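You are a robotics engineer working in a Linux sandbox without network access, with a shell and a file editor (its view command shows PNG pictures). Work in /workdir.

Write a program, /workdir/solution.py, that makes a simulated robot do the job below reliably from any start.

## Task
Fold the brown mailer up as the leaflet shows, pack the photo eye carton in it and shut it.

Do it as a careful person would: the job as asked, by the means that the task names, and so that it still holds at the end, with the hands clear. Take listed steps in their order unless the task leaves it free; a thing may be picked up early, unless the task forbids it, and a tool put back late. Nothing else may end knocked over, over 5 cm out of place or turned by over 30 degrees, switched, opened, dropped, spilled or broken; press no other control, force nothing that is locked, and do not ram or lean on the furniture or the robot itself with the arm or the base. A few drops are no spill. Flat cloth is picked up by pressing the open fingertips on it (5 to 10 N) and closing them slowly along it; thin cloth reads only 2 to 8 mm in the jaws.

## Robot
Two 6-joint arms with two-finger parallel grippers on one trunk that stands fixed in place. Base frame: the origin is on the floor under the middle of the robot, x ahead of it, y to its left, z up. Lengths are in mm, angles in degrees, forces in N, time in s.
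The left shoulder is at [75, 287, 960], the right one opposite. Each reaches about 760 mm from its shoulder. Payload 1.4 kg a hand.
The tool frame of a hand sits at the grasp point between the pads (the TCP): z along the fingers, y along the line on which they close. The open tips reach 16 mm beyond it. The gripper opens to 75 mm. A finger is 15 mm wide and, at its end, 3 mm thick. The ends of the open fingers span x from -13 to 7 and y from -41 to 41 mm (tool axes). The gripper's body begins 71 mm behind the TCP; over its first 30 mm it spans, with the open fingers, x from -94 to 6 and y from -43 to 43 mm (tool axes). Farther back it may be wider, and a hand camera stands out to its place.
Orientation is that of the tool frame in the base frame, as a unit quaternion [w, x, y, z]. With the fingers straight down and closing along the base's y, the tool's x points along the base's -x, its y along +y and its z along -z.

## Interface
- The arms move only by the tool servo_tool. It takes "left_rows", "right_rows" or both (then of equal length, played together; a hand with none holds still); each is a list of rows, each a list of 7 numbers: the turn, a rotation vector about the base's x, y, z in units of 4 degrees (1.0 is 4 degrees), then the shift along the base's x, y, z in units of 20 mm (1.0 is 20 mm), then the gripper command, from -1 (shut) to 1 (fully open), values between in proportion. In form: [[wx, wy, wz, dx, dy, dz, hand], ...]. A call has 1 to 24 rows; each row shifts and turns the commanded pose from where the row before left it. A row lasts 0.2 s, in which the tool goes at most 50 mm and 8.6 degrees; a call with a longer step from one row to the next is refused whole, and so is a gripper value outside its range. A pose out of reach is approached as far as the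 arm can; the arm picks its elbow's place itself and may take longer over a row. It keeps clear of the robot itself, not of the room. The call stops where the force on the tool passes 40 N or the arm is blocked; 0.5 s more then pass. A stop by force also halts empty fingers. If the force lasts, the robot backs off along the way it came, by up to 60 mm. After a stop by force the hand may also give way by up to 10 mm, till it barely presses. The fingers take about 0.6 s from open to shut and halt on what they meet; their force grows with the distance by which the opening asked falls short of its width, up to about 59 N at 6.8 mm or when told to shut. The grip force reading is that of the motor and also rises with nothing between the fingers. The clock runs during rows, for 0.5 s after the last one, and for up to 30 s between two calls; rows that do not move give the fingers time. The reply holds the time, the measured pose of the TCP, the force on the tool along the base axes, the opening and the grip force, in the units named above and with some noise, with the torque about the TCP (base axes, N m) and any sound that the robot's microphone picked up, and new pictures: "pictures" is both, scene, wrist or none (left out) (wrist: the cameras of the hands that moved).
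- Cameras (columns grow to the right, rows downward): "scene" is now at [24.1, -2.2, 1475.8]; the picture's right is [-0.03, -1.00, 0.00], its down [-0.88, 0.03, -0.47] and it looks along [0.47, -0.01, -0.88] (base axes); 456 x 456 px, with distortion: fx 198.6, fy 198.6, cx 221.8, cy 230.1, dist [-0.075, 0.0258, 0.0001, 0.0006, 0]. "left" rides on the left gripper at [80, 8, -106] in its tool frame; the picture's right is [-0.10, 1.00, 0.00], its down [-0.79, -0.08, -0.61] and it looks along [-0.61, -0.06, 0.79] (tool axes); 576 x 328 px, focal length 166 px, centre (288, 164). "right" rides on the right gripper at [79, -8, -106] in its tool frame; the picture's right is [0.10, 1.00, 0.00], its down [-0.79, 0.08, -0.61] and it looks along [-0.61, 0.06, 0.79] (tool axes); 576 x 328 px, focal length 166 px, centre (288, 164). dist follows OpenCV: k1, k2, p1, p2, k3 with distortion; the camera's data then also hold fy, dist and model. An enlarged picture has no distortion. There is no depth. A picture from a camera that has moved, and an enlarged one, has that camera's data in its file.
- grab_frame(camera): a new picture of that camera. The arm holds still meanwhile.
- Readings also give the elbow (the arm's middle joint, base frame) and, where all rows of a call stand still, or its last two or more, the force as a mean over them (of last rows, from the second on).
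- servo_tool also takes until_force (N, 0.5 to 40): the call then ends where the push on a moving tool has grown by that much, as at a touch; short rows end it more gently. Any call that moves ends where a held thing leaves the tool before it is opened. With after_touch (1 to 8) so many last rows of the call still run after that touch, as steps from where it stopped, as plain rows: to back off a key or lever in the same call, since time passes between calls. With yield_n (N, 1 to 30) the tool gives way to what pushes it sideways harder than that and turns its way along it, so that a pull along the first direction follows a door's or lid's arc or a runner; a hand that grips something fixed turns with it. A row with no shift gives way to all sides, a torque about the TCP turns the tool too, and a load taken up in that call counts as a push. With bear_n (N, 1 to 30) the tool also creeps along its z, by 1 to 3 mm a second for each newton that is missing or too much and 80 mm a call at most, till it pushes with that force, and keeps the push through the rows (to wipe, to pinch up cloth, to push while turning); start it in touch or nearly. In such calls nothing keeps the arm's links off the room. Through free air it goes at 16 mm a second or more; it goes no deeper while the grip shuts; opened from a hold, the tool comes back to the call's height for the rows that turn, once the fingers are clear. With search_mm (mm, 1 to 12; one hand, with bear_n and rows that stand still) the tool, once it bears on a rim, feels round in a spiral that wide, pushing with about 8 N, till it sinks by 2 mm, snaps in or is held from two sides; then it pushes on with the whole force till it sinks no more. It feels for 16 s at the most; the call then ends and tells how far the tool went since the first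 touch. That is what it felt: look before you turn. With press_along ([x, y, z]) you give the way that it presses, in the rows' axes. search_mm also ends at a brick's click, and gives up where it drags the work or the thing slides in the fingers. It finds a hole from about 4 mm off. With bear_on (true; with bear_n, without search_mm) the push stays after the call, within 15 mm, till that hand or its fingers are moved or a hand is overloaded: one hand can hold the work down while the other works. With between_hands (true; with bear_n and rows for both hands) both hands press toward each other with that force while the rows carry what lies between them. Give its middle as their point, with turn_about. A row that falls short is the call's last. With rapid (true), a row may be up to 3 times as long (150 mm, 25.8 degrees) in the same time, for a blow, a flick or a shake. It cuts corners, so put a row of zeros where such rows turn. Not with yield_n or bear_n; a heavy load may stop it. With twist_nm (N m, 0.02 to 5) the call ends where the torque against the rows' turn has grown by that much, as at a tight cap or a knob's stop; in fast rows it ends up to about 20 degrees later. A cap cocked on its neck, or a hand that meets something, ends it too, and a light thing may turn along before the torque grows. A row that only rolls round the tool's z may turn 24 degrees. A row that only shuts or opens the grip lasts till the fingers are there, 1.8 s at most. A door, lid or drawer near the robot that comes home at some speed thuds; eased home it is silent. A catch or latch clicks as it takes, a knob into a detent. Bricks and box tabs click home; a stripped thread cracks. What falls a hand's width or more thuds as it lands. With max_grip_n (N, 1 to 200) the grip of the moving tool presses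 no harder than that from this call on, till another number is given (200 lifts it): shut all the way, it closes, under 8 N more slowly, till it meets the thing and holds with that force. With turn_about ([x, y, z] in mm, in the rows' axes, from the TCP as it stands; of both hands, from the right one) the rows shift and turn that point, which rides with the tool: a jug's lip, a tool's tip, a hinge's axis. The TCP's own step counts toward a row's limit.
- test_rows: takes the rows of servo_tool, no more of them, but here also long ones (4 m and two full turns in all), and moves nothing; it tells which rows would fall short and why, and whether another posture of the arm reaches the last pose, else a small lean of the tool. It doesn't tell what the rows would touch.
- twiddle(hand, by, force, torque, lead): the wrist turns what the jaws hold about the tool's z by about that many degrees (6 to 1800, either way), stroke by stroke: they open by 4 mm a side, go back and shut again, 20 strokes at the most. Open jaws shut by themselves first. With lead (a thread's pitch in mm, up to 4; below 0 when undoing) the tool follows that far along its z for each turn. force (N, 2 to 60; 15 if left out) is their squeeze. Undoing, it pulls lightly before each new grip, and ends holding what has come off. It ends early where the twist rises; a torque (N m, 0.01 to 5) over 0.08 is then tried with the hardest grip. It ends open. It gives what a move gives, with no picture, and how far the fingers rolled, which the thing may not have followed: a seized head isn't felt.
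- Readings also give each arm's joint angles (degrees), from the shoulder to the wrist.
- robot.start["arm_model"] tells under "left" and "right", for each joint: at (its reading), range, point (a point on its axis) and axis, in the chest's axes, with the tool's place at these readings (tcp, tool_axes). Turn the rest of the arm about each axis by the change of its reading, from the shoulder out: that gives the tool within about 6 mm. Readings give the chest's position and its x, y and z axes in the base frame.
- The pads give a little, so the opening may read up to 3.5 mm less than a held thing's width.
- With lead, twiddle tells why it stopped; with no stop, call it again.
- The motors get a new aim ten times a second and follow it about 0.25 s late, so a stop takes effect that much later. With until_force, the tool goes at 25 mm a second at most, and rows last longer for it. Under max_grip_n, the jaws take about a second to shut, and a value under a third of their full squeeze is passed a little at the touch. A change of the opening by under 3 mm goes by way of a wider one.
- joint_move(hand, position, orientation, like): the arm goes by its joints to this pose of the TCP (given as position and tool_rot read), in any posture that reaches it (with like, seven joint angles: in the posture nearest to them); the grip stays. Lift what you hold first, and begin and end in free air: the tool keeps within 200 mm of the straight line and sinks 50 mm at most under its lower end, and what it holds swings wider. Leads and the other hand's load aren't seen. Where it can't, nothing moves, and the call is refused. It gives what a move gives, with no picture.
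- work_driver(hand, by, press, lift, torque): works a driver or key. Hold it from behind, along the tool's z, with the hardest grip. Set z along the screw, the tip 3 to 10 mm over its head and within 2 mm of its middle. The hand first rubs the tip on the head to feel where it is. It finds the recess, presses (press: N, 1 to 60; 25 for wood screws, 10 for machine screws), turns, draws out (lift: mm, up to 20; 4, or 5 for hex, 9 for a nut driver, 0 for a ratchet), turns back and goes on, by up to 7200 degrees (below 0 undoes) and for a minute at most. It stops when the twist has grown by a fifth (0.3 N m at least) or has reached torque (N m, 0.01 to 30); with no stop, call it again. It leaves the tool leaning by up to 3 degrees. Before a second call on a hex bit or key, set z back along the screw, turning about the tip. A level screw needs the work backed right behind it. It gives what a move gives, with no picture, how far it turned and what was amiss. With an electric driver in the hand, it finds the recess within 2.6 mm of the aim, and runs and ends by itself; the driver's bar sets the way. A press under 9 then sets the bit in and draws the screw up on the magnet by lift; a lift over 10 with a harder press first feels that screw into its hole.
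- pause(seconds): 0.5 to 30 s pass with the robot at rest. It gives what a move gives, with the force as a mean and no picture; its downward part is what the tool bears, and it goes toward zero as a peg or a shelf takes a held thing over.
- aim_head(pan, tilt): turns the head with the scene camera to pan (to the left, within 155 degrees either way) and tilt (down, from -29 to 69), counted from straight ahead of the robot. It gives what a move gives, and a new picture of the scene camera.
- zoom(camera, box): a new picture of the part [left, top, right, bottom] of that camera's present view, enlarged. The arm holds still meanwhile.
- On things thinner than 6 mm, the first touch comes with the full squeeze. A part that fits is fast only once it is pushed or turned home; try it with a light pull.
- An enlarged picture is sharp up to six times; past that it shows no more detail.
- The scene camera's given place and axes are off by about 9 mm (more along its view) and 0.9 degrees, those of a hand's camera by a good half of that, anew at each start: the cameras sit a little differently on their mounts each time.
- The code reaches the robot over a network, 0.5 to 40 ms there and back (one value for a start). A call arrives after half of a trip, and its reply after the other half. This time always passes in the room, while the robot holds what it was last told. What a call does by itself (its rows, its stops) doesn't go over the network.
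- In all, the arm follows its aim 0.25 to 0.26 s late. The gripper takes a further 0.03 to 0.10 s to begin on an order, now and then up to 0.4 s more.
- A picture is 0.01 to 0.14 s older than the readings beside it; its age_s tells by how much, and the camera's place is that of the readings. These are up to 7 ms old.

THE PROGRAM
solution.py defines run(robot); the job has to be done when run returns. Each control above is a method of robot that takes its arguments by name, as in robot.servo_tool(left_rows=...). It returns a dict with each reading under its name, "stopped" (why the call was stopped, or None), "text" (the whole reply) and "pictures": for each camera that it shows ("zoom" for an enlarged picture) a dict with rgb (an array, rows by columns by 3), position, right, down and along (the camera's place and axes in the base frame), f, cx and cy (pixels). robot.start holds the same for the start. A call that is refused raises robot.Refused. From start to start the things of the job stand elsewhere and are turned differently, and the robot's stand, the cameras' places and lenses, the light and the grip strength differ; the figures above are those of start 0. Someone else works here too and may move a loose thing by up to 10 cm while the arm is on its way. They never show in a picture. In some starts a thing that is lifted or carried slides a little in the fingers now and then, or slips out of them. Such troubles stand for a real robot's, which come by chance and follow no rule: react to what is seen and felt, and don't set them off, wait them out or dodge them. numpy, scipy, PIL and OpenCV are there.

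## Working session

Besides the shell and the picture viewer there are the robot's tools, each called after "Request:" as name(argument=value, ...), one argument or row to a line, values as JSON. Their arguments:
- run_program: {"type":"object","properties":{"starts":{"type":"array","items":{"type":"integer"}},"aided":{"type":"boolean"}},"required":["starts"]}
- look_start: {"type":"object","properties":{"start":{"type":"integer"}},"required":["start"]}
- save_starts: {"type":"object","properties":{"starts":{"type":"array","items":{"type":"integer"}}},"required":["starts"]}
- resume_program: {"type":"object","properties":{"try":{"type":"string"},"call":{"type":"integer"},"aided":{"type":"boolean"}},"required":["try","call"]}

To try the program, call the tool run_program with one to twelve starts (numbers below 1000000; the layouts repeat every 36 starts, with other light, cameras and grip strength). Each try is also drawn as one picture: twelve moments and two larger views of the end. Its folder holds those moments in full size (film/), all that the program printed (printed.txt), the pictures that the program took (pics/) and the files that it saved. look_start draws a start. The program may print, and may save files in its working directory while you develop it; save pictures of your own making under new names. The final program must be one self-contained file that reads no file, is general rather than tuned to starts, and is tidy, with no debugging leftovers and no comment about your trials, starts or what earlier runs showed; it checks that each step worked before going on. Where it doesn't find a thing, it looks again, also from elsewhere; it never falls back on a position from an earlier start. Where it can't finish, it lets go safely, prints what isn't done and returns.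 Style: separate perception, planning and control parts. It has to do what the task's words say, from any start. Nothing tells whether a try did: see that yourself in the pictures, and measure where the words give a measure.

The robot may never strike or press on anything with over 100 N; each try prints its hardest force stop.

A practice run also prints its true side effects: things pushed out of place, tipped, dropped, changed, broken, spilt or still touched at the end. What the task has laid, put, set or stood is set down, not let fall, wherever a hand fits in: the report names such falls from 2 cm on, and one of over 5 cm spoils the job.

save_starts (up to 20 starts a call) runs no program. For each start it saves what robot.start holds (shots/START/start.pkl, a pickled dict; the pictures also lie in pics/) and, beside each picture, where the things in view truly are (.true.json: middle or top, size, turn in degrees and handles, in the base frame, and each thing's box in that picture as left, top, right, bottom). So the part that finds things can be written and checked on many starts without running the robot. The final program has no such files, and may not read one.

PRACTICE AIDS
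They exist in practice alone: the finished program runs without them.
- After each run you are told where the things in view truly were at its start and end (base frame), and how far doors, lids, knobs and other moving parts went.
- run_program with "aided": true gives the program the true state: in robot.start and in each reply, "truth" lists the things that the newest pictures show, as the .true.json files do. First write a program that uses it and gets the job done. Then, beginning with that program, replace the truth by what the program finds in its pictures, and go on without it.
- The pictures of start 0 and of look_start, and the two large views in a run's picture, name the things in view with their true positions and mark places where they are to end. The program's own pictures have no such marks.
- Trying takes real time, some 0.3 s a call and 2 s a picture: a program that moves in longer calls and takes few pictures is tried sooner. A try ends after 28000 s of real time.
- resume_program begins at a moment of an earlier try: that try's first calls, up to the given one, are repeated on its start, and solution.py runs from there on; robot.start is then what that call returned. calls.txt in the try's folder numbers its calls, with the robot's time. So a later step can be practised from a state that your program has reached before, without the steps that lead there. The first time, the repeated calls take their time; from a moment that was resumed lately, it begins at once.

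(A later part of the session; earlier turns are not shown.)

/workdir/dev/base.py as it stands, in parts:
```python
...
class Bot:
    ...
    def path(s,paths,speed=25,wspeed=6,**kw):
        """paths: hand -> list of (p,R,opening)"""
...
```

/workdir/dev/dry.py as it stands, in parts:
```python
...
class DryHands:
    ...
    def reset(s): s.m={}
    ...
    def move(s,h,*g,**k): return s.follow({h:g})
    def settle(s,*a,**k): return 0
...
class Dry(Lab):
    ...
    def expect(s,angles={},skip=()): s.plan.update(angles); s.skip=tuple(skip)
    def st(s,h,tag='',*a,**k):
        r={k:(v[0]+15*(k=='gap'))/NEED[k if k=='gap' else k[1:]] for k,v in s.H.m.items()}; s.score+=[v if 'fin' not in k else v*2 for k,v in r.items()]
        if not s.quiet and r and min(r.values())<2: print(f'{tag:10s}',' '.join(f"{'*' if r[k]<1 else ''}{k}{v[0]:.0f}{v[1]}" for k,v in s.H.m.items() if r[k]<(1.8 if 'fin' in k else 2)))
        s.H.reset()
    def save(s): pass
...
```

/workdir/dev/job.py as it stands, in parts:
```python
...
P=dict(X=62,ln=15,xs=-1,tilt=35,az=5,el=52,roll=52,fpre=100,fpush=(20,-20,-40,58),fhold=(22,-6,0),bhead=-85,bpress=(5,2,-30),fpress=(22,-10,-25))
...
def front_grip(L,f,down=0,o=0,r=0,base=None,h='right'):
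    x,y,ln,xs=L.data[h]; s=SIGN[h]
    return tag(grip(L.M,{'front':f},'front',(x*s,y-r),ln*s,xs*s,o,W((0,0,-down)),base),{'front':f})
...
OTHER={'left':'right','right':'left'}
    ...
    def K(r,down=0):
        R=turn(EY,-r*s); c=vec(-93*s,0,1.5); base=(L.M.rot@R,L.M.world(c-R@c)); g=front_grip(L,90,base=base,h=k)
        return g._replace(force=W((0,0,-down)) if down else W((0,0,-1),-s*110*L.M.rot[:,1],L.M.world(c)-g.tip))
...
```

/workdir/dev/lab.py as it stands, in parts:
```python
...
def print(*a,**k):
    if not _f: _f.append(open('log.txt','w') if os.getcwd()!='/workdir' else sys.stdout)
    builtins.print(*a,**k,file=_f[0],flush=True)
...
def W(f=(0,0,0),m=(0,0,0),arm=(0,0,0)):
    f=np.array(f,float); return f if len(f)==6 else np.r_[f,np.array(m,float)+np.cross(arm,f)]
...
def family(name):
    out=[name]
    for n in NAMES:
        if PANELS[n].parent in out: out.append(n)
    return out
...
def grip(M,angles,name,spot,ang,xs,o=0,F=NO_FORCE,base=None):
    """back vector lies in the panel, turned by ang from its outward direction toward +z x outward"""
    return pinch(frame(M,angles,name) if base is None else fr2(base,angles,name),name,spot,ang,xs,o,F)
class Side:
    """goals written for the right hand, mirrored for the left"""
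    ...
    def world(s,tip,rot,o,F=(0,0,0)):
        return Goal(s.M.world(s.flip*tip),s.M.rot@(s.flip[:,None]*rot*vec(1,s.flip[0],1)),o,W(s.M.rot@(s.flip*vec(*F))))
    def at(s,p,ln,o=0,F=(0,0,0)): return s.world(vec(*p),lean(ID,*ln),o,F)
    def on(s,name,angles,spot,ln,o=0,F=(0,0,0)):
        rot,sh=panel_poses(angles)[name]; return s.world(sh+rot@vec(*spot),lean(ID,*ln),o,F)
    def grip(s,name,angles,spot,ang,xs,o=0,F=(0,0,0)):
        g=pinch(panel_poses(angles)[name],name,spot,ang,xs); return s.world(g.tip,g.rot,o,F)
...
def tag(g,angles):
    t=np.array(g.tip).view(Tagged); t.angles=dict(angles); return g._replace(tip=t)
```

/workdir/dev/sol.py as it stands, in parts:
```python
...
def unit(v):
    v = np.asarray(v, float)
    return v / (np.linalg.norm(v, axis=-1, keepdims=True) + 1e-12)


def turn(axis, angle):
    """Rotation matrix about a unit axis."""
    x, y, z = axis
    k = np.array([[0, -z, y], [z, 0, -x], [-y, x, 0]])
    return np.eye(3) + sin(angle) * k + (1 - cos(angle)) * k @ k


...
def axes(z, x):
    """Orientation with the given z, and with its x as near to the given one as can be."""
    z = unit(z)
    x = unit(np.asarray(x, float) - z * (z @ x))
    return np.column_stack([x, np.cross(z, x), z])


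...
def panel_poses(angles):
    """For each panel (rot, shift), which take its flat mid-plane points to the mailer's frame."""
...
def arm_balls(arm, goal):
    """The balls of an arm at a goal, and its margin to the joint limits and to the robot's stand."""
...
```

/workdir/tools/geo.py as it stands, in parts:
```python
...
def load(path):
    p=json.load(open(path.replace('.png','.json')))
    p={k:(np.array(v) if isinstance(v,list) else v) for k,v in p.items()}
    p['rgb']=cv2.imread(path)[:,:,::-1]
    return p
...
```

View /workdir/v/a.png

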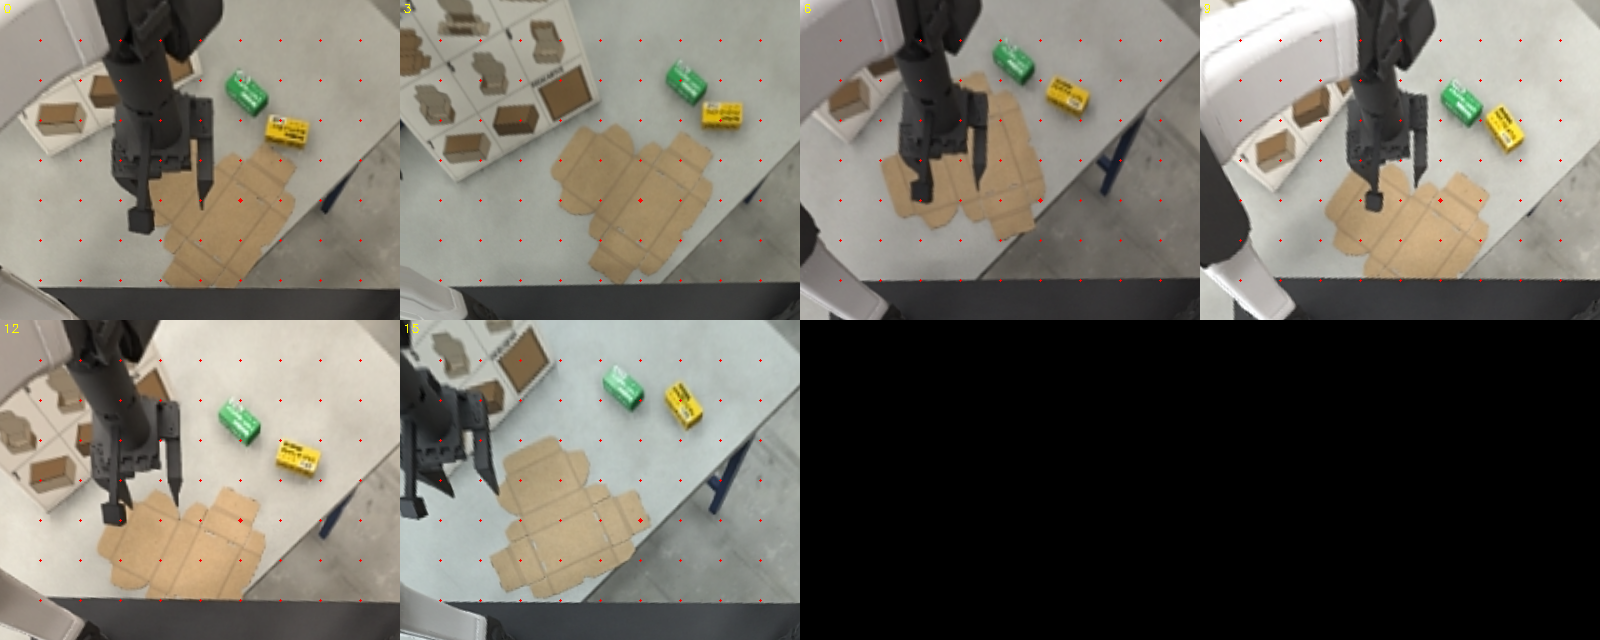

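```bash
cd /workdir; python3 - <<'E'
import json,glob,numpy as np
for k in range(18):
    T={}
    for f in glob.glob(f'/workdir/shots/{k}/pics/*.true.json'):
        for t in json.load(open(f))['things']: T[t['name']]=t
    o=f'{k:2d}'
    for n in ('brown mailer','photo eye carton'):
        if n not in T: continue
        t=T[n]; p=t['centre']; y=t['yaw']
        o+=f" | n{(p[0]+p[1])/2**.5:.0f} s{(p[0]-p[1])/2**.5:.0f} y{y:.0f}"+(f" r{np.hypot(p[0]-60,p[1]+300):.0f} rel{(y-np.degrees(np.arctan2(p[1]+300,p[0]-60))+90)%180-90:.0f}" if 'photo' in n else '')
    print(o)
E
```

```text
 0 | n265 s227 y-37 | n317 s472 y79 r533 rel58
 1 | n387 s228 y-81 | n350 s569 y32 r608 rel18
 2 | n301 s166 y-31 | n239 s506 y-68 r480 rel-81
 3 | n250 s288 y-36 | n280 s571 y87 r550 rel77
 4 | n384 s149 y-13 | n400 s539 y39 r637 rel21
 5 | n380 s192 y-58 | n330 s489 y-149 r552 rel11
 6 | n437 s269 y18 | n397 s500 y-117 r617 rel41
 7 | n374 s186 y-56 | n361 s448 y79 r565 rel54
 8 | n238 s317 y-69 | n277 s529 y-173 r524 rel-6
 9 | n211 s161 y-35 | n282 s500 y-144 r514 rel20
10 | n323 s209 y15 | n264 s477 y-152 r487 rel10
11 | n216 s293 y-55 | n185 s566 y168 r472 rel-16
12 | n255 s115 y-25 | n290 s458 y-109 r503 rel50
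13 | n397 s159 y-80 | n353 s436 y-128 r553 rel26
14 | n331 s209 y-81 | n264 s512 y117 r505 rel-77
15 | n380 s109 y-65 | n413 s543 y-143 r650 rel18
16 | n331 s192 y-34 | n267 s470 y138 r487 rel-61
17 | n373 s213 y-25 | n358 s552 y58 r605 rel42
```

```bash
cd /workdir; cat >> dev/job.py <<'E'
def pack(L,c,yaw):
    H=L.H; h='right'; arm=H.arms[h]; M=L.M; best=None
    for flip in (0,180):
      u=vec(cos(yaw+flip),sin(yaw+flip),0); v=np.cross(EZ,u)
      for a in range(-15,46,6):
        for b in (0,-6,6,-12,12):
          R=axes(-unit(EZ+u*np.tan(np.radians(a))+v*np.tan(np.radians(b))),u)
          for end in (0,180):
            T=turn(EZ,M.yaw+end-yaw-flip); g0=Goal(vec(c[0],c[1],736),R,0,NO_FORCE); g1=Goal(M.world((8,-8,9.5)),T@R,0,NO_FORCE)
            m=min(arm_balls(arm,g._replace(tip=g.tip+EZ*dz))[2] for g in (g0,g1) for dz in (0,75))
            sc=min(m,20)-abs(b)*.4-abs(a)*.03-(8 if end and a>5 else 0)
            if best is None or sc>best[0]: best=sc,g0,g1,(flip,a,b,end,m)
    _,g0,g1,info=best; print(info); up=lambda g,dz,o: g._replace(tip=g.tip+EZ*dz,opening=o)
    H.move(h,up(g0,110,75),up(g0,40,75),speed=25,spin=8); H.settle(h,2); H.move(h,up(g0,0,75),speed=8); H.move(h,up(g0,0,44),Goal()); L.st(h,'carton')
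    H.move(h,up(g0,75,44),up(g1,75,44),up(g1,20,44),speed=15); H.settle(h,2); H.move(h,up(g1,0,44)._replace(force=W((0,0,-4))),speed=4); L.st(h,'down')
    H.move(h,up(g1,1,62)); H.move(h,up(g1,80,62),speed=15); L.st(h,'packed','z')
def lid_angles(L): return {k:L.angles.get(k,0) for k in ('back','lid')}
def wing(L,h,top=150):
    H=L.H; S=Side(L.M,h); w=f'{h} wing'; rot,sh=panel_poses(lid_angles(L))['lid']; L.expect(skip=(w,))
    def E(a,ln,F=0,r=30,off=8,y=149):
        g=S.at(sh+rot@vec(82.4+r*cos(a)+off*sin(a),y,r*sin(a)-off*cos(a)),ln,0,rot@vec(-sin(a),0,cos(a))*F); return tag(g,{w:max(a,0)})
    o0=(45,0,-80); g=E(-45,o0,0,42)
    H.move(h,S.at((170,0,100),o0),S.at((170,105,95),o0),g,speed=25); H.settle(h,2.5); L.st(h,'behind wing')
    H.move(h,E(0,o0,1),E(25,o0,3.2),E(55,o0,3.2),speed=6); L.st(h,'55','z')
    H.move(h,E(85,(44,-8,-45),3),E(110,(40,-18,-5),3),speed=6,spin=8); L.st(h,'110','z')
    H.move(h,E(130,(36,-24,15),3,off=7),E(top,(33,-28,20),3,off=6),speed=6); L.st(h,'wing in','z')
    H.move(h,E(120,(38,-22,10)),E(90,(40,-15,0)),E(62,(40,-15,0),0,36),speed=10); H.move(h,S.at((150,-10,120),(35,-10,0)),speed=20); L.st(h,'wing rest','z'); L.expect({w:75})
def flap(L,h,X=25,top=135):
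    H=L.H; S=Side(L.M,h); A=lid_angles(L); L.expect(skip=('flap',)); s=P.get('fxs',1)
    def G(a,r,o,F=0): 
        g=S.grip('flap',{**A,'flap':a},(X,218.7+r),-P.get('fln',10),-s,o); return g._replace(force=W(m=-F*L.M.rot[:,0]*-1))
    H.move(h,S.at((110,20,200),(20,-5,0),50),G(0,75,50),G(0,60,50),speed=25); H.settle(h,2); H.move(h,G(0,29,50),speed=10); H.move(h,G(0,29,0)); L.st(h,'flap held','z')
    H.move(h,G(15,29,0,120),G(35,29,0,145),G(52,29,0,145),speed=5,spin=4); L.st(h,'52','z'); R=H.goal[h].rot
    def T(a,F,r=33,o=36):
        g=S.on('flap',{**A,'flap':a},(X,218.7+r,-1.5-3*(a>70)),(0,0,0),o); rot=L.M.rot@panel_poses({**A,'flap':a})['flap'][0]; y=R[:,1]*np.sign(R[2,1])
        return Goal(g.tip-y*o/2,R,o,W(rot@vec(0,-.4*F*(a<80)+.3*F*(a>110),F)))
    H.move(h,T(55,2,31)); H.move(h,T(70,3.5),T(90,4),speed=5); L.st(h,'90','z'); H.move(h,T(110,4),T(top,4),speed=5); L.st(h,'flap in','z')
    H.move(h,T(110,1),T(85,0),T(60,0,40),T(55,0,70),speed=10); L.st(h,'flap rest','z'); L.expect({'flap':70})
def shut(L,h,X=55):
    H=L.H; k=OTHER[h]; S=Side(L.M,h); K=Side(L.M,k); B=87; fl=(18,-30,10); XK=-40
    def T(a,ln,F=0,r=62,t=-6):
        A={'back':B,'lid':a}; rot=panel_poses(A)['lid'][0]; return tag(S.on('lid',A,(X,109.4+r,t),ln,0,rot@vec(0,-.35*F*(a<60),F)),A)
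    H.move(h,S.at((150,0,200),(35,0,-40)),S.at((160,120,150),(42,15,-60)),T(-25,(42,22,-60)),speed=25); L.st(h,'behind lid')
    H.move(k,front_grip(L,90,h=k),front_grip(L,90,0,24,h=k)); H.move(k,front_grip(L,90,0,24,45,h=k),K.at((20,-90,70),fl),K.at((XK,-74,40),fl),speed=20); H.settle(k,2); H.move(k,K.at((XK,-62,38),fl),speed=5); L.st(k,'fence','z')
    L.expect(skip=family('lid'))
    H.move(h,T(0,(42,22,-60),1.5),T(20,(38,20,-55),2.6),T(40,(33,16,-45),2.6),speed=6); L.st(h,'40','z'); H.move(h,T(56,(28,12,-35),2.6),speed=6); L.st(h,'56','z'); L.save()
    H.move(k,K.at((XK,-88,45),fl),K.at((XK,-92,76),fl),speed=12); H.move(k,K.at((XK,-62,76),fl,0,(0,1,0)),K.at((XK,-48,68),fl,0,(0,1.5,0)),speed=5); L.st(k,'guide','z')
    H.move(h,T(68,(25,10,-30),3),T(78,(22,8,-30),4),speed=4); L.st(h,'78','z')
    H.move(k,K.at((XK,-85,85),fl),K.at((60,-85,130),fl),speed=15); H.move(h,T(93,(18,5,-30),10),speed=4); L.st(h,'pressed','z')
    H.move(h,T(88,(18,5,-30),0),T(70,(18,5,-30)),S.at((150,0,160),(18,5,-30)),speed=8); L.st(h,'shut','z')
E
cat > /tmp/t.py <<'E'
import sys; sys.path.insert(0,'/workdir/dev')
from dry import *
from job import *
A={'back':85,'front':90}; A.update({f'{h} {n}':90 for h in HANDS for n in ('outer','top','inner','front ear','back ear')})
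L=Dry(388,110,-91,153,A,step=20); L.data['left']=(50,-82,36,1); L.H.move('left',front_grip(L,90,h='left')); L.H.move('right',Side(L.M,'right').at((90,-6,90),(0,-17,-90),35)); L.H.reset()
pack(L,(555,-199),130); wing(L,'right'); L.plan['left wing']=75; flap(L,'right'); shut(L,'right')
E
python3 /tmp/t.py | cut -c1-170
```

```text
(0, 15, 0, 0, np.float64(22.496622401910706))
carton     rlim17j4 *rcard1flap *rfin1Rw
down       rlim22j4 *rcard-22flap *rfin-5flap *gap-44
packed     rlim22j4 *rcard5flap *gap-45
behind wing *rcard-9flap *rfin-0flap gap1
flap held  *rlim-66far
52         *rlim-16far
flap in    gap-3
behind lid *rlim-22far rst26 *rfin-1lid
fence      llim19j3 *lst19
40         *rlim-15far rst27
guide      *lst12
pressed    llim22j3 lst36
```

```bash
cd /workdir && ls && wc -l src/*.py dev/*.py && cat dev/job.py
```

```text
build.py
dev
last.sh
pics
runs
shots
show.sh
solution.py
src
start0
tools
v
    91 src/a_geom.py
   108 src/b_card.py
   142 src/c_arm.py
   117 src/d_see.py
    52 src/e_plan.py
   127 src/f_ctl.py
   131 dev/base.py
    48 dev/card.py
    64 dev/ctl.py
    71 dev/dry.py
   196 dev/job.py
   248 dev/lab.py
    40 dev/opt.py
   637 dev/sol.py
    50 dev/vis.py
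  2122 total
from lab import *
P=dict(X=62,ln=15,xs=-1,tilt=35,az=5,el=52,roll=52,fpre=100,fpush=(20,-20,-40,58),fhold=(22,-6,0),bhead=-85,bpress=(5,2,-30),fpress=(22,-10,-25))
def strong(L,h,g): return g._replace(force=L.H.arms[h].bearable(g,g.force))
def shift(L,g,*v): return g._replace(tip=g.tip+L.M.rot@vec(*v))
def hold(L,h,p,ln,F=18,up=40):
    H=L.H; S=Side(L.M,h)
    H.move(h,S.at((*p,up+40),ln),S.at((*p,14),ln),speed=25); H.settle(h,2); H.move(h,S.at((*p,2),ln),speed=6); H.move(h,strong(L,h,S.at((*p,2),ln,0,(0,0,-F)))); L.st(h,'hold')
def front_grip(L,f,down=0,o=0,r=0,base=None,h='right'):
    x,y,ln,xs=L.data[h]; s=SIGN[h]
    return tag(grip(L.M,{'front':f},'front',(x*s,y-r),ln*s,xs*s,o,W((0,0,-down)),base),{'front':f})
def carry(L,T,f,lift=4,h='right'):
    H=L.H; M0=L.M; way=[]
    for u in np.linspace(0,1,5):
        L.M=Place(*(M0.values()+(T.values()-M0.values())*u)); g=front_grip(L,f,h=h); way.append(g._replace(tip=g.tip+EZ*lift))
    L.expect(skip=NAMES); H.move(h,*way,speed=8,spin=3); H.move(h,front_grip(L,f,6,h=h),speed=3); L.st(h,'carried','z',move=True)
def scoop(L):
    H=L.H; M=L.M; h='right'; X,tilt=P['X'],P['tilt']; L.data[h]=(X,-82,P['ln'],P['xs'])
    hold(L,'left',(30,-30),(22,8,0)); L.expect(skip=family('front'))
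    def g(a,e,o,F=0,out=0):
        rot,sh=frame(M,{'front':a},'front'); edge=sh+rot@vec(X,-109.3-out,-1.5)
        down=M.rot@vec(0,sin(tilt),-cos(tilt)); inw=M.rot@vec(0,cos(tilt),sin(tilt))
        return Goal(edge+down*e+inw*o/2,front_grip(L,90-tilt).rot,o,W(inw*F+rot[:,2]*F*.3))
    H.move(h,g(0,-60,75,0,12),g(0,-10,75,0,12),speed=35); H.settle(h,1.5)
    H.move(h,g(0,18,75,0,10),g(0,18,75,0,0),speed=6)
    H.move(h,g(6,18,75,1.3),g(12,18,75,2.5),g(20,19,75,3),g(28,20,70,3),g(36,22,60,3),g(45,25,45,3),g(53,30,24,3.5),speed=5)
    H.move(h,front_grip(L,55,0,10,-3)._replace(force=H.goal[h].force*.6),front_grip(L,55,r=-3),Goal(),Goal()); L.st(h,'pinched','z',move=True)
    if not L.dry:
        rot,sh=frame(L.M,{'front':L.angles['front']},'front'); L.data[h]=(*((H.tip(h)-sh)@rot)[:2],P['ln'],P['xs']); print(L.data[h])
    L.expect({'front':55},family('front'))
def pitch(L,top=88):
    H=L.H; M=L.M
    def T(f,p=0,down=0,peak=0):
        R=turn(EX,-p); c=vec(0,56.5,1.5); base=(M.rot@R,M.world(c-R@c)); g=front_grip(L,f,base=base)
        Mf=crease_moment('front',f,55); Mb=crease_moment('back',p,peak); hinge=base[1]+base[0]@vec(62,-56.5,1.5)
        return g._replace(force=W(base[0]@vec(0,down,(Mb-Mf+14*cos(p))/113),-Mf*M.rot[:,0],hinge-g.tip))
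    L.lift('left',10); hold(L,'left',(40,86),(27,25,25),up=10)
    H.move('right',*[T(55-.8*p,p,1.5) for p in (5,15,30,45,60,75,top)],speed=10); L.st('right','pitched','z')
    H.move('right',T(0,70,1,top),T(20,46,1,top),speed=15)
    L.lift('left',10); H.move('left',Side(M,'left').at((150,90,100),(35,10,25)),speed=25)
    H.move('right',*[T(f,p)._replace(force=NO_FORCE) for f,p in ((30,35),(43,20),(55,5))],front_grip(L,62,2),front_grip(L,70,5),speed=12); L.st('right','down','z',move=True)
def clear(M,g,angles,names,way,gap=0):
    Q=M.world(card_points(angles,FINE[np.isin(FINE[:,0],[NAMES.index(k) for k in names])],-1.5)); way=M.rot@vec(*way)
    for k in range(90):
        if hand_gap(g._replace(tip=g.tip+way*k),Q).min()>=-.3: break
    return tag(g._replace(tip=g.tip+way*(k+gap)),angles)
def raise_back(L,a0=30):
    H=L.H; S=Side(L.M,'left'); M=L.M; fam=family('back'); hd=P['bhead']
    def A(a,h,gap=0,by=0): return clear(M,S.at((74,46+154*cos(a),1.5+154*sin(a)-h),(36,by,hd),0,(0,-.5*(gap==0),0)),{'back':a},fam,EY,gap)
    def T(a,F,r,ln,t=-4.5): return clear(M,S.on('back',{'back':a},(68,56.5+r,t),ln,0,F),{'back':a},fam,(0,sin(a),-cos(a)))
    L.expect({'back':a0,'front':90}); g=A(a0,40,20,-4)
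    H.follow({'left':[shift(L,g,-100,-60,105),shift(L,g,-75,-10,70),shift(L,g,-45,0,20),g],'right':[front_grip(L,92,6)]},speed=20); L.st('left','behind','z')
    def both(*rows): H.follow({'left':[g for g,f in rows],'right':[front_grip(L,f,6)._replace(force=W((0,0,-6))-W(g.force[:3]*[1,1,0],arm=(g.tip-front_grip(L,f).tip)*[1,1,0])) for g,f in rows]},speed=10)
    both((A(a0,40,0,-4),92),(A(42,38,0,-2),92),(A(55,36),92),(A(68,36,by=8),92)); L.st('left','68','z')
    def N(a,r,ln,m=170): n=m/r; return T(a,(0,-n*sin(a)-.35*n*cos(a),n*cos(a)-.35*n*sin(a)),r,ln)
    both((N(76,95,(35,26,-70),80),92),(N(82,66,(33,38,-50),110),92),(N(95,52,(32,42,-35),150),88)); L.st('left','95','z')
    both((N(108,48,(28,38,-35)),75),(N(120,47,(24,32,-35)),60),(N(134,47,(18,22,-35),185),52)); L.st('left','134','z')
    if not L.dry and L.angles['back']<100: return False
    out=[front_grip(L,48,0,30,-2),front_grip(L,48,0,30,34)]; out.append(shift(L,out[1],110,25,20))
    def away(): H.move('right',*out,speed=20); L.st('right','away')
    H.move('right',front_grip(L,48,6)._replace(force=H.goal['right'].force))
    flatten(L,'left','back',(18,22,-35),P['bpress'],away)
    H.move('right',*out[::-1],speed=15); H.move('right',front_grip(L,48)); H.move('right',front_grip(L,48,6)); L.st('right','again','z')
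    both((N(130,47,(18,22,-35),90),48),(N(118,48,(24,26,-40),60),55),(N(104,50,(28,28,-55),30),70),(N(90,56,(33,22,-72),0),85),(N(76,60,(36,22,-80),0),92)); L.st('left','back','z')
    H.move('left',S.at((160,95,80),(30,15,-80)),S.at((150,5,125),(20,0,-70)),speed=20); L.st('left','off','z',move=True); L.expect({'back':88}); return True
def flatten(L,h,wall,ln0,ln,between=None):
    H=L.H; S=Side(L.M,h); t=PANELS[wall].outward[1]; p=L.M.local(H.tip(h)); r=np.hypot(p[1]*t-56.5,p[2]-1.5); a=bearing((p[1]*t-56.5,p[2]-1.5)); print(f'r {r:.0f} a {a:.0f}') if not L.dry else 0
    U=lambda b,F,ln=ln,k=.2: tag(strong(L,h,S.at((p[0]*SIGN[h],t*(56.5+r*cos(b)),1.5+r*sin(b)),ln,0,(0,-t*F*k,-F))),{wall:b+3})
    H.move(h,U(a+4,8,ln0,.15),speed=5); L.st(h,'8N','z')
    if between: between()
    H.move(h,U(138,12,ln0),U(141,14),speed=5,spin=3); L.st(h,'turned','z')
    H.move(h,U(147,20),U(160,32),Goal(),speed=5); L.st(h,f'pressed {H.goal[h].force[2]:.0f}','z'); H.move(h,U(143,8,k=.1),U(138,7,ln0,.1),speed=5,spin=3); L.st(h,'eased','z')
def over_front(L):
    H=L.H; h='right'; S=Side(L.M,h); L.expect({'back':88,'front':92,'left back ear':-38,'right back ear':-38})
    H.move('left',Side(L.M,'left').at((90,14,100),P['fhold'])); hold(L,'left',(55,16),P['fhold'],F=28,up=25); bx,by,hd,X=P['fpush']
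    H.move(h,front_grip(L,P['fpre']),spin=5); L.st(h,'pre','z'); L.expect(skip=family('front'))
    H.move(h,front_grip(L,58)); H.move(h,front_grip(L,58,0,20),front_grip(L,58,0,20,45)); L.expect({'front':55})
    def T(a,F=0,r=45,t=-5): return tag(S.on('front',{'front':a},(X,-56.5-r,t),(bx,by,hd),0,(0,F*sin(a),F*cos(a))),{'front':a})
    H.move(h,T(58,0,85,-25),T(58,0,45,-20),speed=15); H.settle(h,1.5); L.st(h,'before','z')
    H.move(h,T(75,1),T(100,2.2),speed=6); L.st(h,'100','z'); H.move(h,T(120,3.4),T(133,4,t=-3),speed=6); L.st(h,'133','z')
    if not L.dry and L.angles['front']<120: return False
    flatten(L,h,'front',(bx,by,hd),P['fpress'])
    H.move(h,T(120,1),T(100),T(88,t=-12),T(88,0,80,-12),speed=8); L.st(h,'off','z',move=True); L.expect({'front':88,'left front ear':-38,'right front ear':-38}); return True
def overhang(d,x,yaw,over=22):
    v=turn(EZ,yaw)@vec(P['X'],-109.3,0); return x,(d-over)*2**.5-v[0]-v[1]-x,yaw
OTHER={'left':'right','right':'left'}
P.update(eback=(42,0,-80),efront=(27,8,10),eboth=(38,0,0),sunder=(45,10,-98))
def take_front(L,h,f=86,x=62,ln=36,xs=1):
    H=L.H; L.data[h]=(x,-82,ln,xs); L.expect(skip=('front',))
    H.move(h,front_grip(L,f,0,40,60,h=h),front_grip(L,f,0,40,40,h=h),speed=20); H.settle(h,2); H.move(h,front_grip(L,f,0,40,h=h),speed=10)
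    H.move(h,front_grip(L,f,h=h)); H.move(h,front_grip(L,90,6,h=h)); L.st(h,'took','z',move=True); regrip(L,h); L.expect({'front':90})
def ears(L,h,z=25):
    H=L.H; S=Side(L.M,h); be,fe=f'{h} back ear',f'{h} front ear'
    def E(t,a,ln,r=42,off=9): return tag(S.at((90+r*cos(a)+off*sin(a),t*(56.5-r*sin(a)+off*cos(a)),z),ln),{be if t>0 else fe:max(a,-12)})
    ln=P['eback']
    H.move(h,S.at((175,50,70),ln),S.at((170,105,40),ln),S.at((133,105,z),ln),speed=25); H.settle(h,2.5); L.st(h,'behind ear')
    H.move(h,E(1,0,ln,44),E(1,30,ln),E(1,60,ln,40),E(1,85,ln,38),speed=8); L.st(h,'back ear','z'); L.expect({be:40})
    ln=P['efront']
    H.move(h,S.at((150,0,z+15),P['eback']),S.at((150,-45,62),ln),S.at((140,-84,50),ln),S.at((130,-84,z),ln),speed=20); L.st(h,'before ear','z')
    H.move(h,E(-1,0,ln,44,6),E(-1,30,ln,off=7),E(-1,60,ln,40),E(-1,85,ln,38,11),speed=8); L.st(h,'front ear','z'); L.expect({fe:40})
    B=lambda X,o,a=None,F=0: S.at((X,0,z),P['eboth'],o) if a is None else tag(S.at((X,0,z),P['eboth'],o,(-F,0,F*.2)),{be:a,fe:a})
    H.move(h,B(155,0),B(155,75),speed=20); H.settle(h,2); L.st(h,'between','z')
    H.move(h,B(125,75,50,1.5),B(103,62,88,4.5),speed=7); L.st(h,'ears 90','z')
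    H.move(h,B(85,68,130,4),B(66,75,158,2.5),speed=7); L.st(h,'ears in','z')
    H.move(h,B(100,66,92),B(135,66,80),speed=10); L.st(h,'ears rest','z'); L.expect({be:85,fe:85})
def poke(L,h):
    H=L.H; S=Side(L.M,h); ln=P['eback']; L.expect(skip=family('back'))
    H.move(h,S.at((190,60,110),ln),S.at((170,150,110),ln),S.at((108,150,112),ln),speed=25); H.move(h,S.at((108,50,112),ln),speed=12); L.st(h,'poke','z')
    H.move(h,S.at((108,85,112),ln),speed=6); H.move(h,S.at((165,85,105),ln),speed=20); L.expect(); L.st(h,'poked','z')
def side(L,h,first=True):
    H=L.H; S=Side(L.M,h); o1=P['sunder']; k=OTHER[h]; s=SIGN[k]; O,T,I=(f'{h} {n}' for n in ('outer','top','inner'))
    def K(r,down=0):
        R=turn(EY,-r*s); c=vec(-93*s,0,1.5); base=(L.M.rot@R,L.M.world(c-R@c)); g=front_grip(L,90,base=base,h=k)
        return g._replace(force=W((0,0,-down)) if down else W((0,0,-1),-s*110*L.M.rot[:,1],L.M.world(c)-g.tip))
    top=P['roll']; H.move(h,S.at((255,30,110),(30,10,-90)),speed=25); L.expect(skip=NAMES)
    H.move(k,*[K(top*u) for u in (.1,.25,.5,.75,1)],speed=10); L.st(k,'rolled','z')
    H.move(k,*[K(top*u) for u in (.75,.5,.25)],K(0,2),K(0,8),speed=12); L.st(k,'down','z',move=True); regrip(L,k); S=Side(L.M,h); L.expect({O:25})
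    if first: poke(L,h)
    H.move(h,S.at((228,8,80),o1),S.at((218,8,15),o1),speed=20); H.settle(h,2.5); H.move(h,S.at((186,8,20),o1),S.at((180,8,40),o1),speed=10); L.st(h,'under','z')
    def A(a,ln,Y=8,rad=94,t=-5): return tag(S.at((93+rad*cos(a)-t*sin(a),Y,1.5+rad*sin(a)+t*cos(a)),ln),{O:a})
    H.move(h,A(38,o1,rad=90),A(55,(43,8,-98)),A(75,(35,2,-96)),A(90,(22,-5,-95),0),speed=10); L.st(h,'up','z')
    if not L.dry and L.angles[O]<70: return False
    def B(a,ln,rad=36,t=-5): return tag(S.at((93-rad*sin(a)-t*cos(a),-4,54.5+rad*cos(a)-t*sin(a)),ln),{O:90,T:a*.7,I:a*.3})
    H.move(h,B(25,(15,-10,-92)),B(50,(8,-14,-90)),B(70,(0,-17,-90)),speed=8); L.st(h,'70','z'); L.save(); L.expect({O:90},skip=(T,I))
    def C(X,z,o,F=(0,0,0)): return S.at((X+o/2,-6,z),(0,-17,-90),o,F)
    H.move(h,C(60,66,38,(-2,0,-3)),C(54,60,44,(0,0,-3)),speed=6); L.st(h,'flat','z')
    H.move(h,C(57,46,40,(0,0,-3)),C(62,37,34,(0,0,-2)),speed=5); L.st(h,'45','z'); L.save()
    return latch(L,h)
def latch(L,h):
    H=L.H; S=Side(L.M,h); O,T,I=(f'{h} {n}' for n in ('outer','top','inner'))
    def C(X,z,o,F=0): return S.at((X+o/2,-6,z),(0,-17,-90),o,(0,0,-F))
    H.move(h,C(68,29,28,2),speed=4)
    for o,F in ((8,10),(8,16),(7,18),(9,18)):
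        H.move(h,C(75,19,20,3),speed=4); L.st(h,'deep','z')
        for _ in range(3):
            if H.move(h,C(89.5-o/2,26,o,-1),Goal(),speed=2) is not False: break
        L.st(h,f'light {0 if L.dry else H.reply[h+"_grasp_force"]}','z'); ok=L.dry
        if H.opening(h)<11.5: H.move(h,C(89.5-o/2,12,o,F),speed=3); ok=L.dry or 'click' in H.reply['text']; L.st(h,'slid','z')
        H.move(h,C(89.5-o/2,22,o))
        if ok: break
        H.move(h,C(75,26,20))
    H.move(h,C(72,20,35)); H.move(h,C(72,90,35)); L.st(h,'away','z',move=True); L.expect({O:90,T:90,I:90}); return ok
def let_go(L,h):
    H=L.H; L.expect(skip=('front',)); H.move(h,front_grip(L,90,h=h),front_grip(L,90,0,24,h=h)); H.move(h,front_grip(L,90,0,24,45,h=h)); g=H.goal[h]; H.move(h,shift(L,g,110*SIGN[h],0,45),speed=25); L.st(h,'let go'); L.expect()
def regrip(L,h):
    if L.dry: return
    rot,sh=frame(L.M,{'front':L.angles['front']},'front'); p=(L.H.tip(h)-sh)@rot; L.data[h]=(p[0]*SIGN[h],p[1],*L.data[h][2:])
def pack(L,c,yaw):
    H=L.H; h='right'; arm=H.arms[h]; M=L.M; best=None
    for flip in (0,180):
      u=vec(cos(yaw+flip),sin(yaw+flip),0); v=np.cross(EZ,u)
      for a in range(-15,46,6):
        for b in (0,-6,6,-12,12):
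          R=axes(-unit(EZ+u*np.tan(np.radians(a))+v*np.tan(np.radians(b))),u)
          for end in (0,180):
            T=turn(EZ,M.yaw+end-yaw-flip); g0=Goal(vec(c[0],c[1],736),R,0,NO_FORCE); g1=Goal(M.world((8,-8,9.5)),T@R,0,NO_FORCE)
            m=min(arm_balls(arm,g._replace(tip=g.tip+EZ*dz))[2] for g in (g0,g1) for dz in (0,75))
            sc=min(m,20)-abs(b)*.4-abs(a)*.03-(8 if end and a>5 else 0)
            if best is None or sc>best[0]: best=sc,g0,g1,(flip,a,b,end,m)
    _,g0,g1,info=best; print(info); up=lambda g,dz,o: g._replace(tip=g.tip+EZ*dz,opening=o)
    H.move(h,up(g0,110,75),up(g0,40,75),speed=25,spin=8); H.settle(h,2); H.move(h,up(g0,0,75),speed=8); H.move(h,up(g0,0,44),Goal()); L.st(h,'carton')
    H.move(h,up(g0,75,44),up(g1,75,44),up(g1,20,44),speed=15); H.settle(h,2); H.move(h,up(g1,0,44)._replace(force=W((0,0,-4))),speed=4); L.st(h,'down')
    H.move(h,up(g1,1,62)); H.move(h,up(g1,80,62),speed=15); L.st(h,'packed','z')
def lid_angles(L): return {k:L.angles.get(k,0) for k in ('back','lid')}
def wing(L,h,top=150):
    H=L.H; S=Side(L.M,h); w=f'{h} wing'; rot,sh=panel_poses(lid_angles(L))['lid']; L.expect(skip=(w,))
    def E(a,ln,F=0,r=30,off=8,y=149):
        g=S.at(sh+rot@vec(82.4+r*cos(a)+off*sin(a),y,r*sin(a)-off*cos(a)),ln,0,rot@vec(-sin(a),0,cos(a))*F); return tag(g,{w:max(a,0)})
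    o0=(45,0,-80); g=E(-45,o0,0,42)
    H.move(h,S.at((170,0,100),o0),S.at((170,105,95),o0),g,speed=25); H.settle(h,2.5); L.st(h,'behind wing')
    H.move(h,E(0,o0,1),E(25,o0,3.2),E(55,o0,3.2),speed=6); L.st(h,'55','z')
    H.move(h,E(85,(44,-8,-45),3),E(110,(40,-18,-5),3),speed=6,spin=8); L.st(h,'110','z')
    H.move(h,E(130,(36,-24,15),3,off=7),E(top,(33,-28,20),3,off=6),speed=6); L.st(h,'wing in','z')
    H.move(h,E(120,(38,-22,10)),E(90,(40,-15,0)),E(62,(40,-15,0),0,36),speed=10); H.move(h,S.at((150,-10,120),(35,-10,0)),speed=20); L.st(h,'wing rest','z'); L.expect({w:75})
def flap(L,h,X=25,top=135):
    H=L.H; S=Side(L.M,h); A=lid_angles(L); L.expect(skip=('flap',)); s=P.get('fxs',1)
    def G(a,r,o,F=0): 
        g=S.grip('flap',{**A,'flap':a},(X,218.7+r),-P.get('fln',10),-s,o); return g._replace(force=W(m=-F*L.M.rot[:,0]*-1))
    H.move(h,S.at((110,20,200),(20,-5,0),50),G(0,75,50),G(0,60,50),speed=25); H.settle(h,2); H.move(h,G(0,29,50),speed=10); H.move(h,G(0,29,0)); L.st(h,'flap held','z')
    H.move(h,G(15,29,0,120),G(35,29,0,145),G(52,29,0,145),speed=5,spin=4); L.st(h,'52','z'); R=H.goal[h].rot
    def T(a,F,r=33,o=36):
        g=S.on('flap',{**A,'flap':a},(X,218.7+r,-1.5-3*(a>70)),(0,0,0),o); rot=L.M.rot@panel_poses({**A,'flap':a})['flap'][0]; y=R[:,1]*np.sign(R[2,1])
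        return Goal(g.tip-y*o/2,R,o,W(rot@vec(0,-.4*F*(a<80)+.3*F*(a>110),F)))
    H.move(h,T(55,2,31)); H.move(h,T(70,3.5),T(90,4),speed=5); L.st(h,'90','z'); H.move(h,T(110,4),T(top,4),speed=5); L.st(h,'flap in','z')
    H.move(h,T(110,1),T(85,0),T(60,0,40),T(55,0,70),speed=10); L.st(h,'flap rest','z'); L.expect({'flap':70})
def shut(L,h,X=55):
    H=L.H; k=OTHER[h]; S=Side(L.M,h); K=Side(L.M,k); B=87; fl=(18,-30,10); XK=-40
    def T(a,ln,F=0,r=62,t=-6):
        A={'back':B,'lid':a}; rot=panel_poses(A)['lid'][0]; return tag(S.on('lid',A,(X,109.4+r,t),ln,0,rot@vec(0,-.35*F*(a<60),F)),A)
    H.move(h,S.at((150,0,200),(35,0,-40)),S.at((160,120,150),(42,15,-60)),T(-25,(42,22,-60)),speed=25); L.st(h,'behind lid')
    H.move(k,front_grip(L,90,h=k),front_grip(L,90,0,24,h=k)); H.move(k,front_grip(L,90,0,24,45,h=k),K.at((20,-90,70),fl),K.at((XK,-74,40),fl),speed=20); H.settle(k,2); H.move(k,K.at((XK,-62,38),fl),speed=5); L.st(k,'fence','z')
    L.expect(skip=family('lid'))
    H.move(h,T(0,(42,22,-60),1.5),T(20,(38,20,-55),2.6),T(40,(33,16,-45),2.6),speed=6); L.st(h,'40','z'); H.move(h,T(56,(28,12,-35),2.6),speed=6); L.st(h,'56','z'); L.save()
    H.move(k,K.at((XK,-88,45),fl),K.at((XK,-92,76),fl),speed=12); H.move(k,K.at((XK,-62,76),fl,0,(0,1,0)),K.at((XK,-48,68),fl,0,(0,1.5,0)),speed=5); L.st(k,'guide','z')
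    H.move(h,T(68,(25,10,-30),3),T(78,(22,8,-30),4),speed=4); L.st(h,'78','z')
    H.move(k,K.at((XK,-85,85),fl),K.at((60,-85,130),fl),speed=15); H.move(h,T(93,(18,5,-30),10),speed=4); L.st(h,'pressed','z')
    H.move(h,T(88,(18,5,-30),0),T(70,(18,5,-30)),S.at((150,0,160),(18,5,-30)),speed=8); L.st(h,'shut','z')
```

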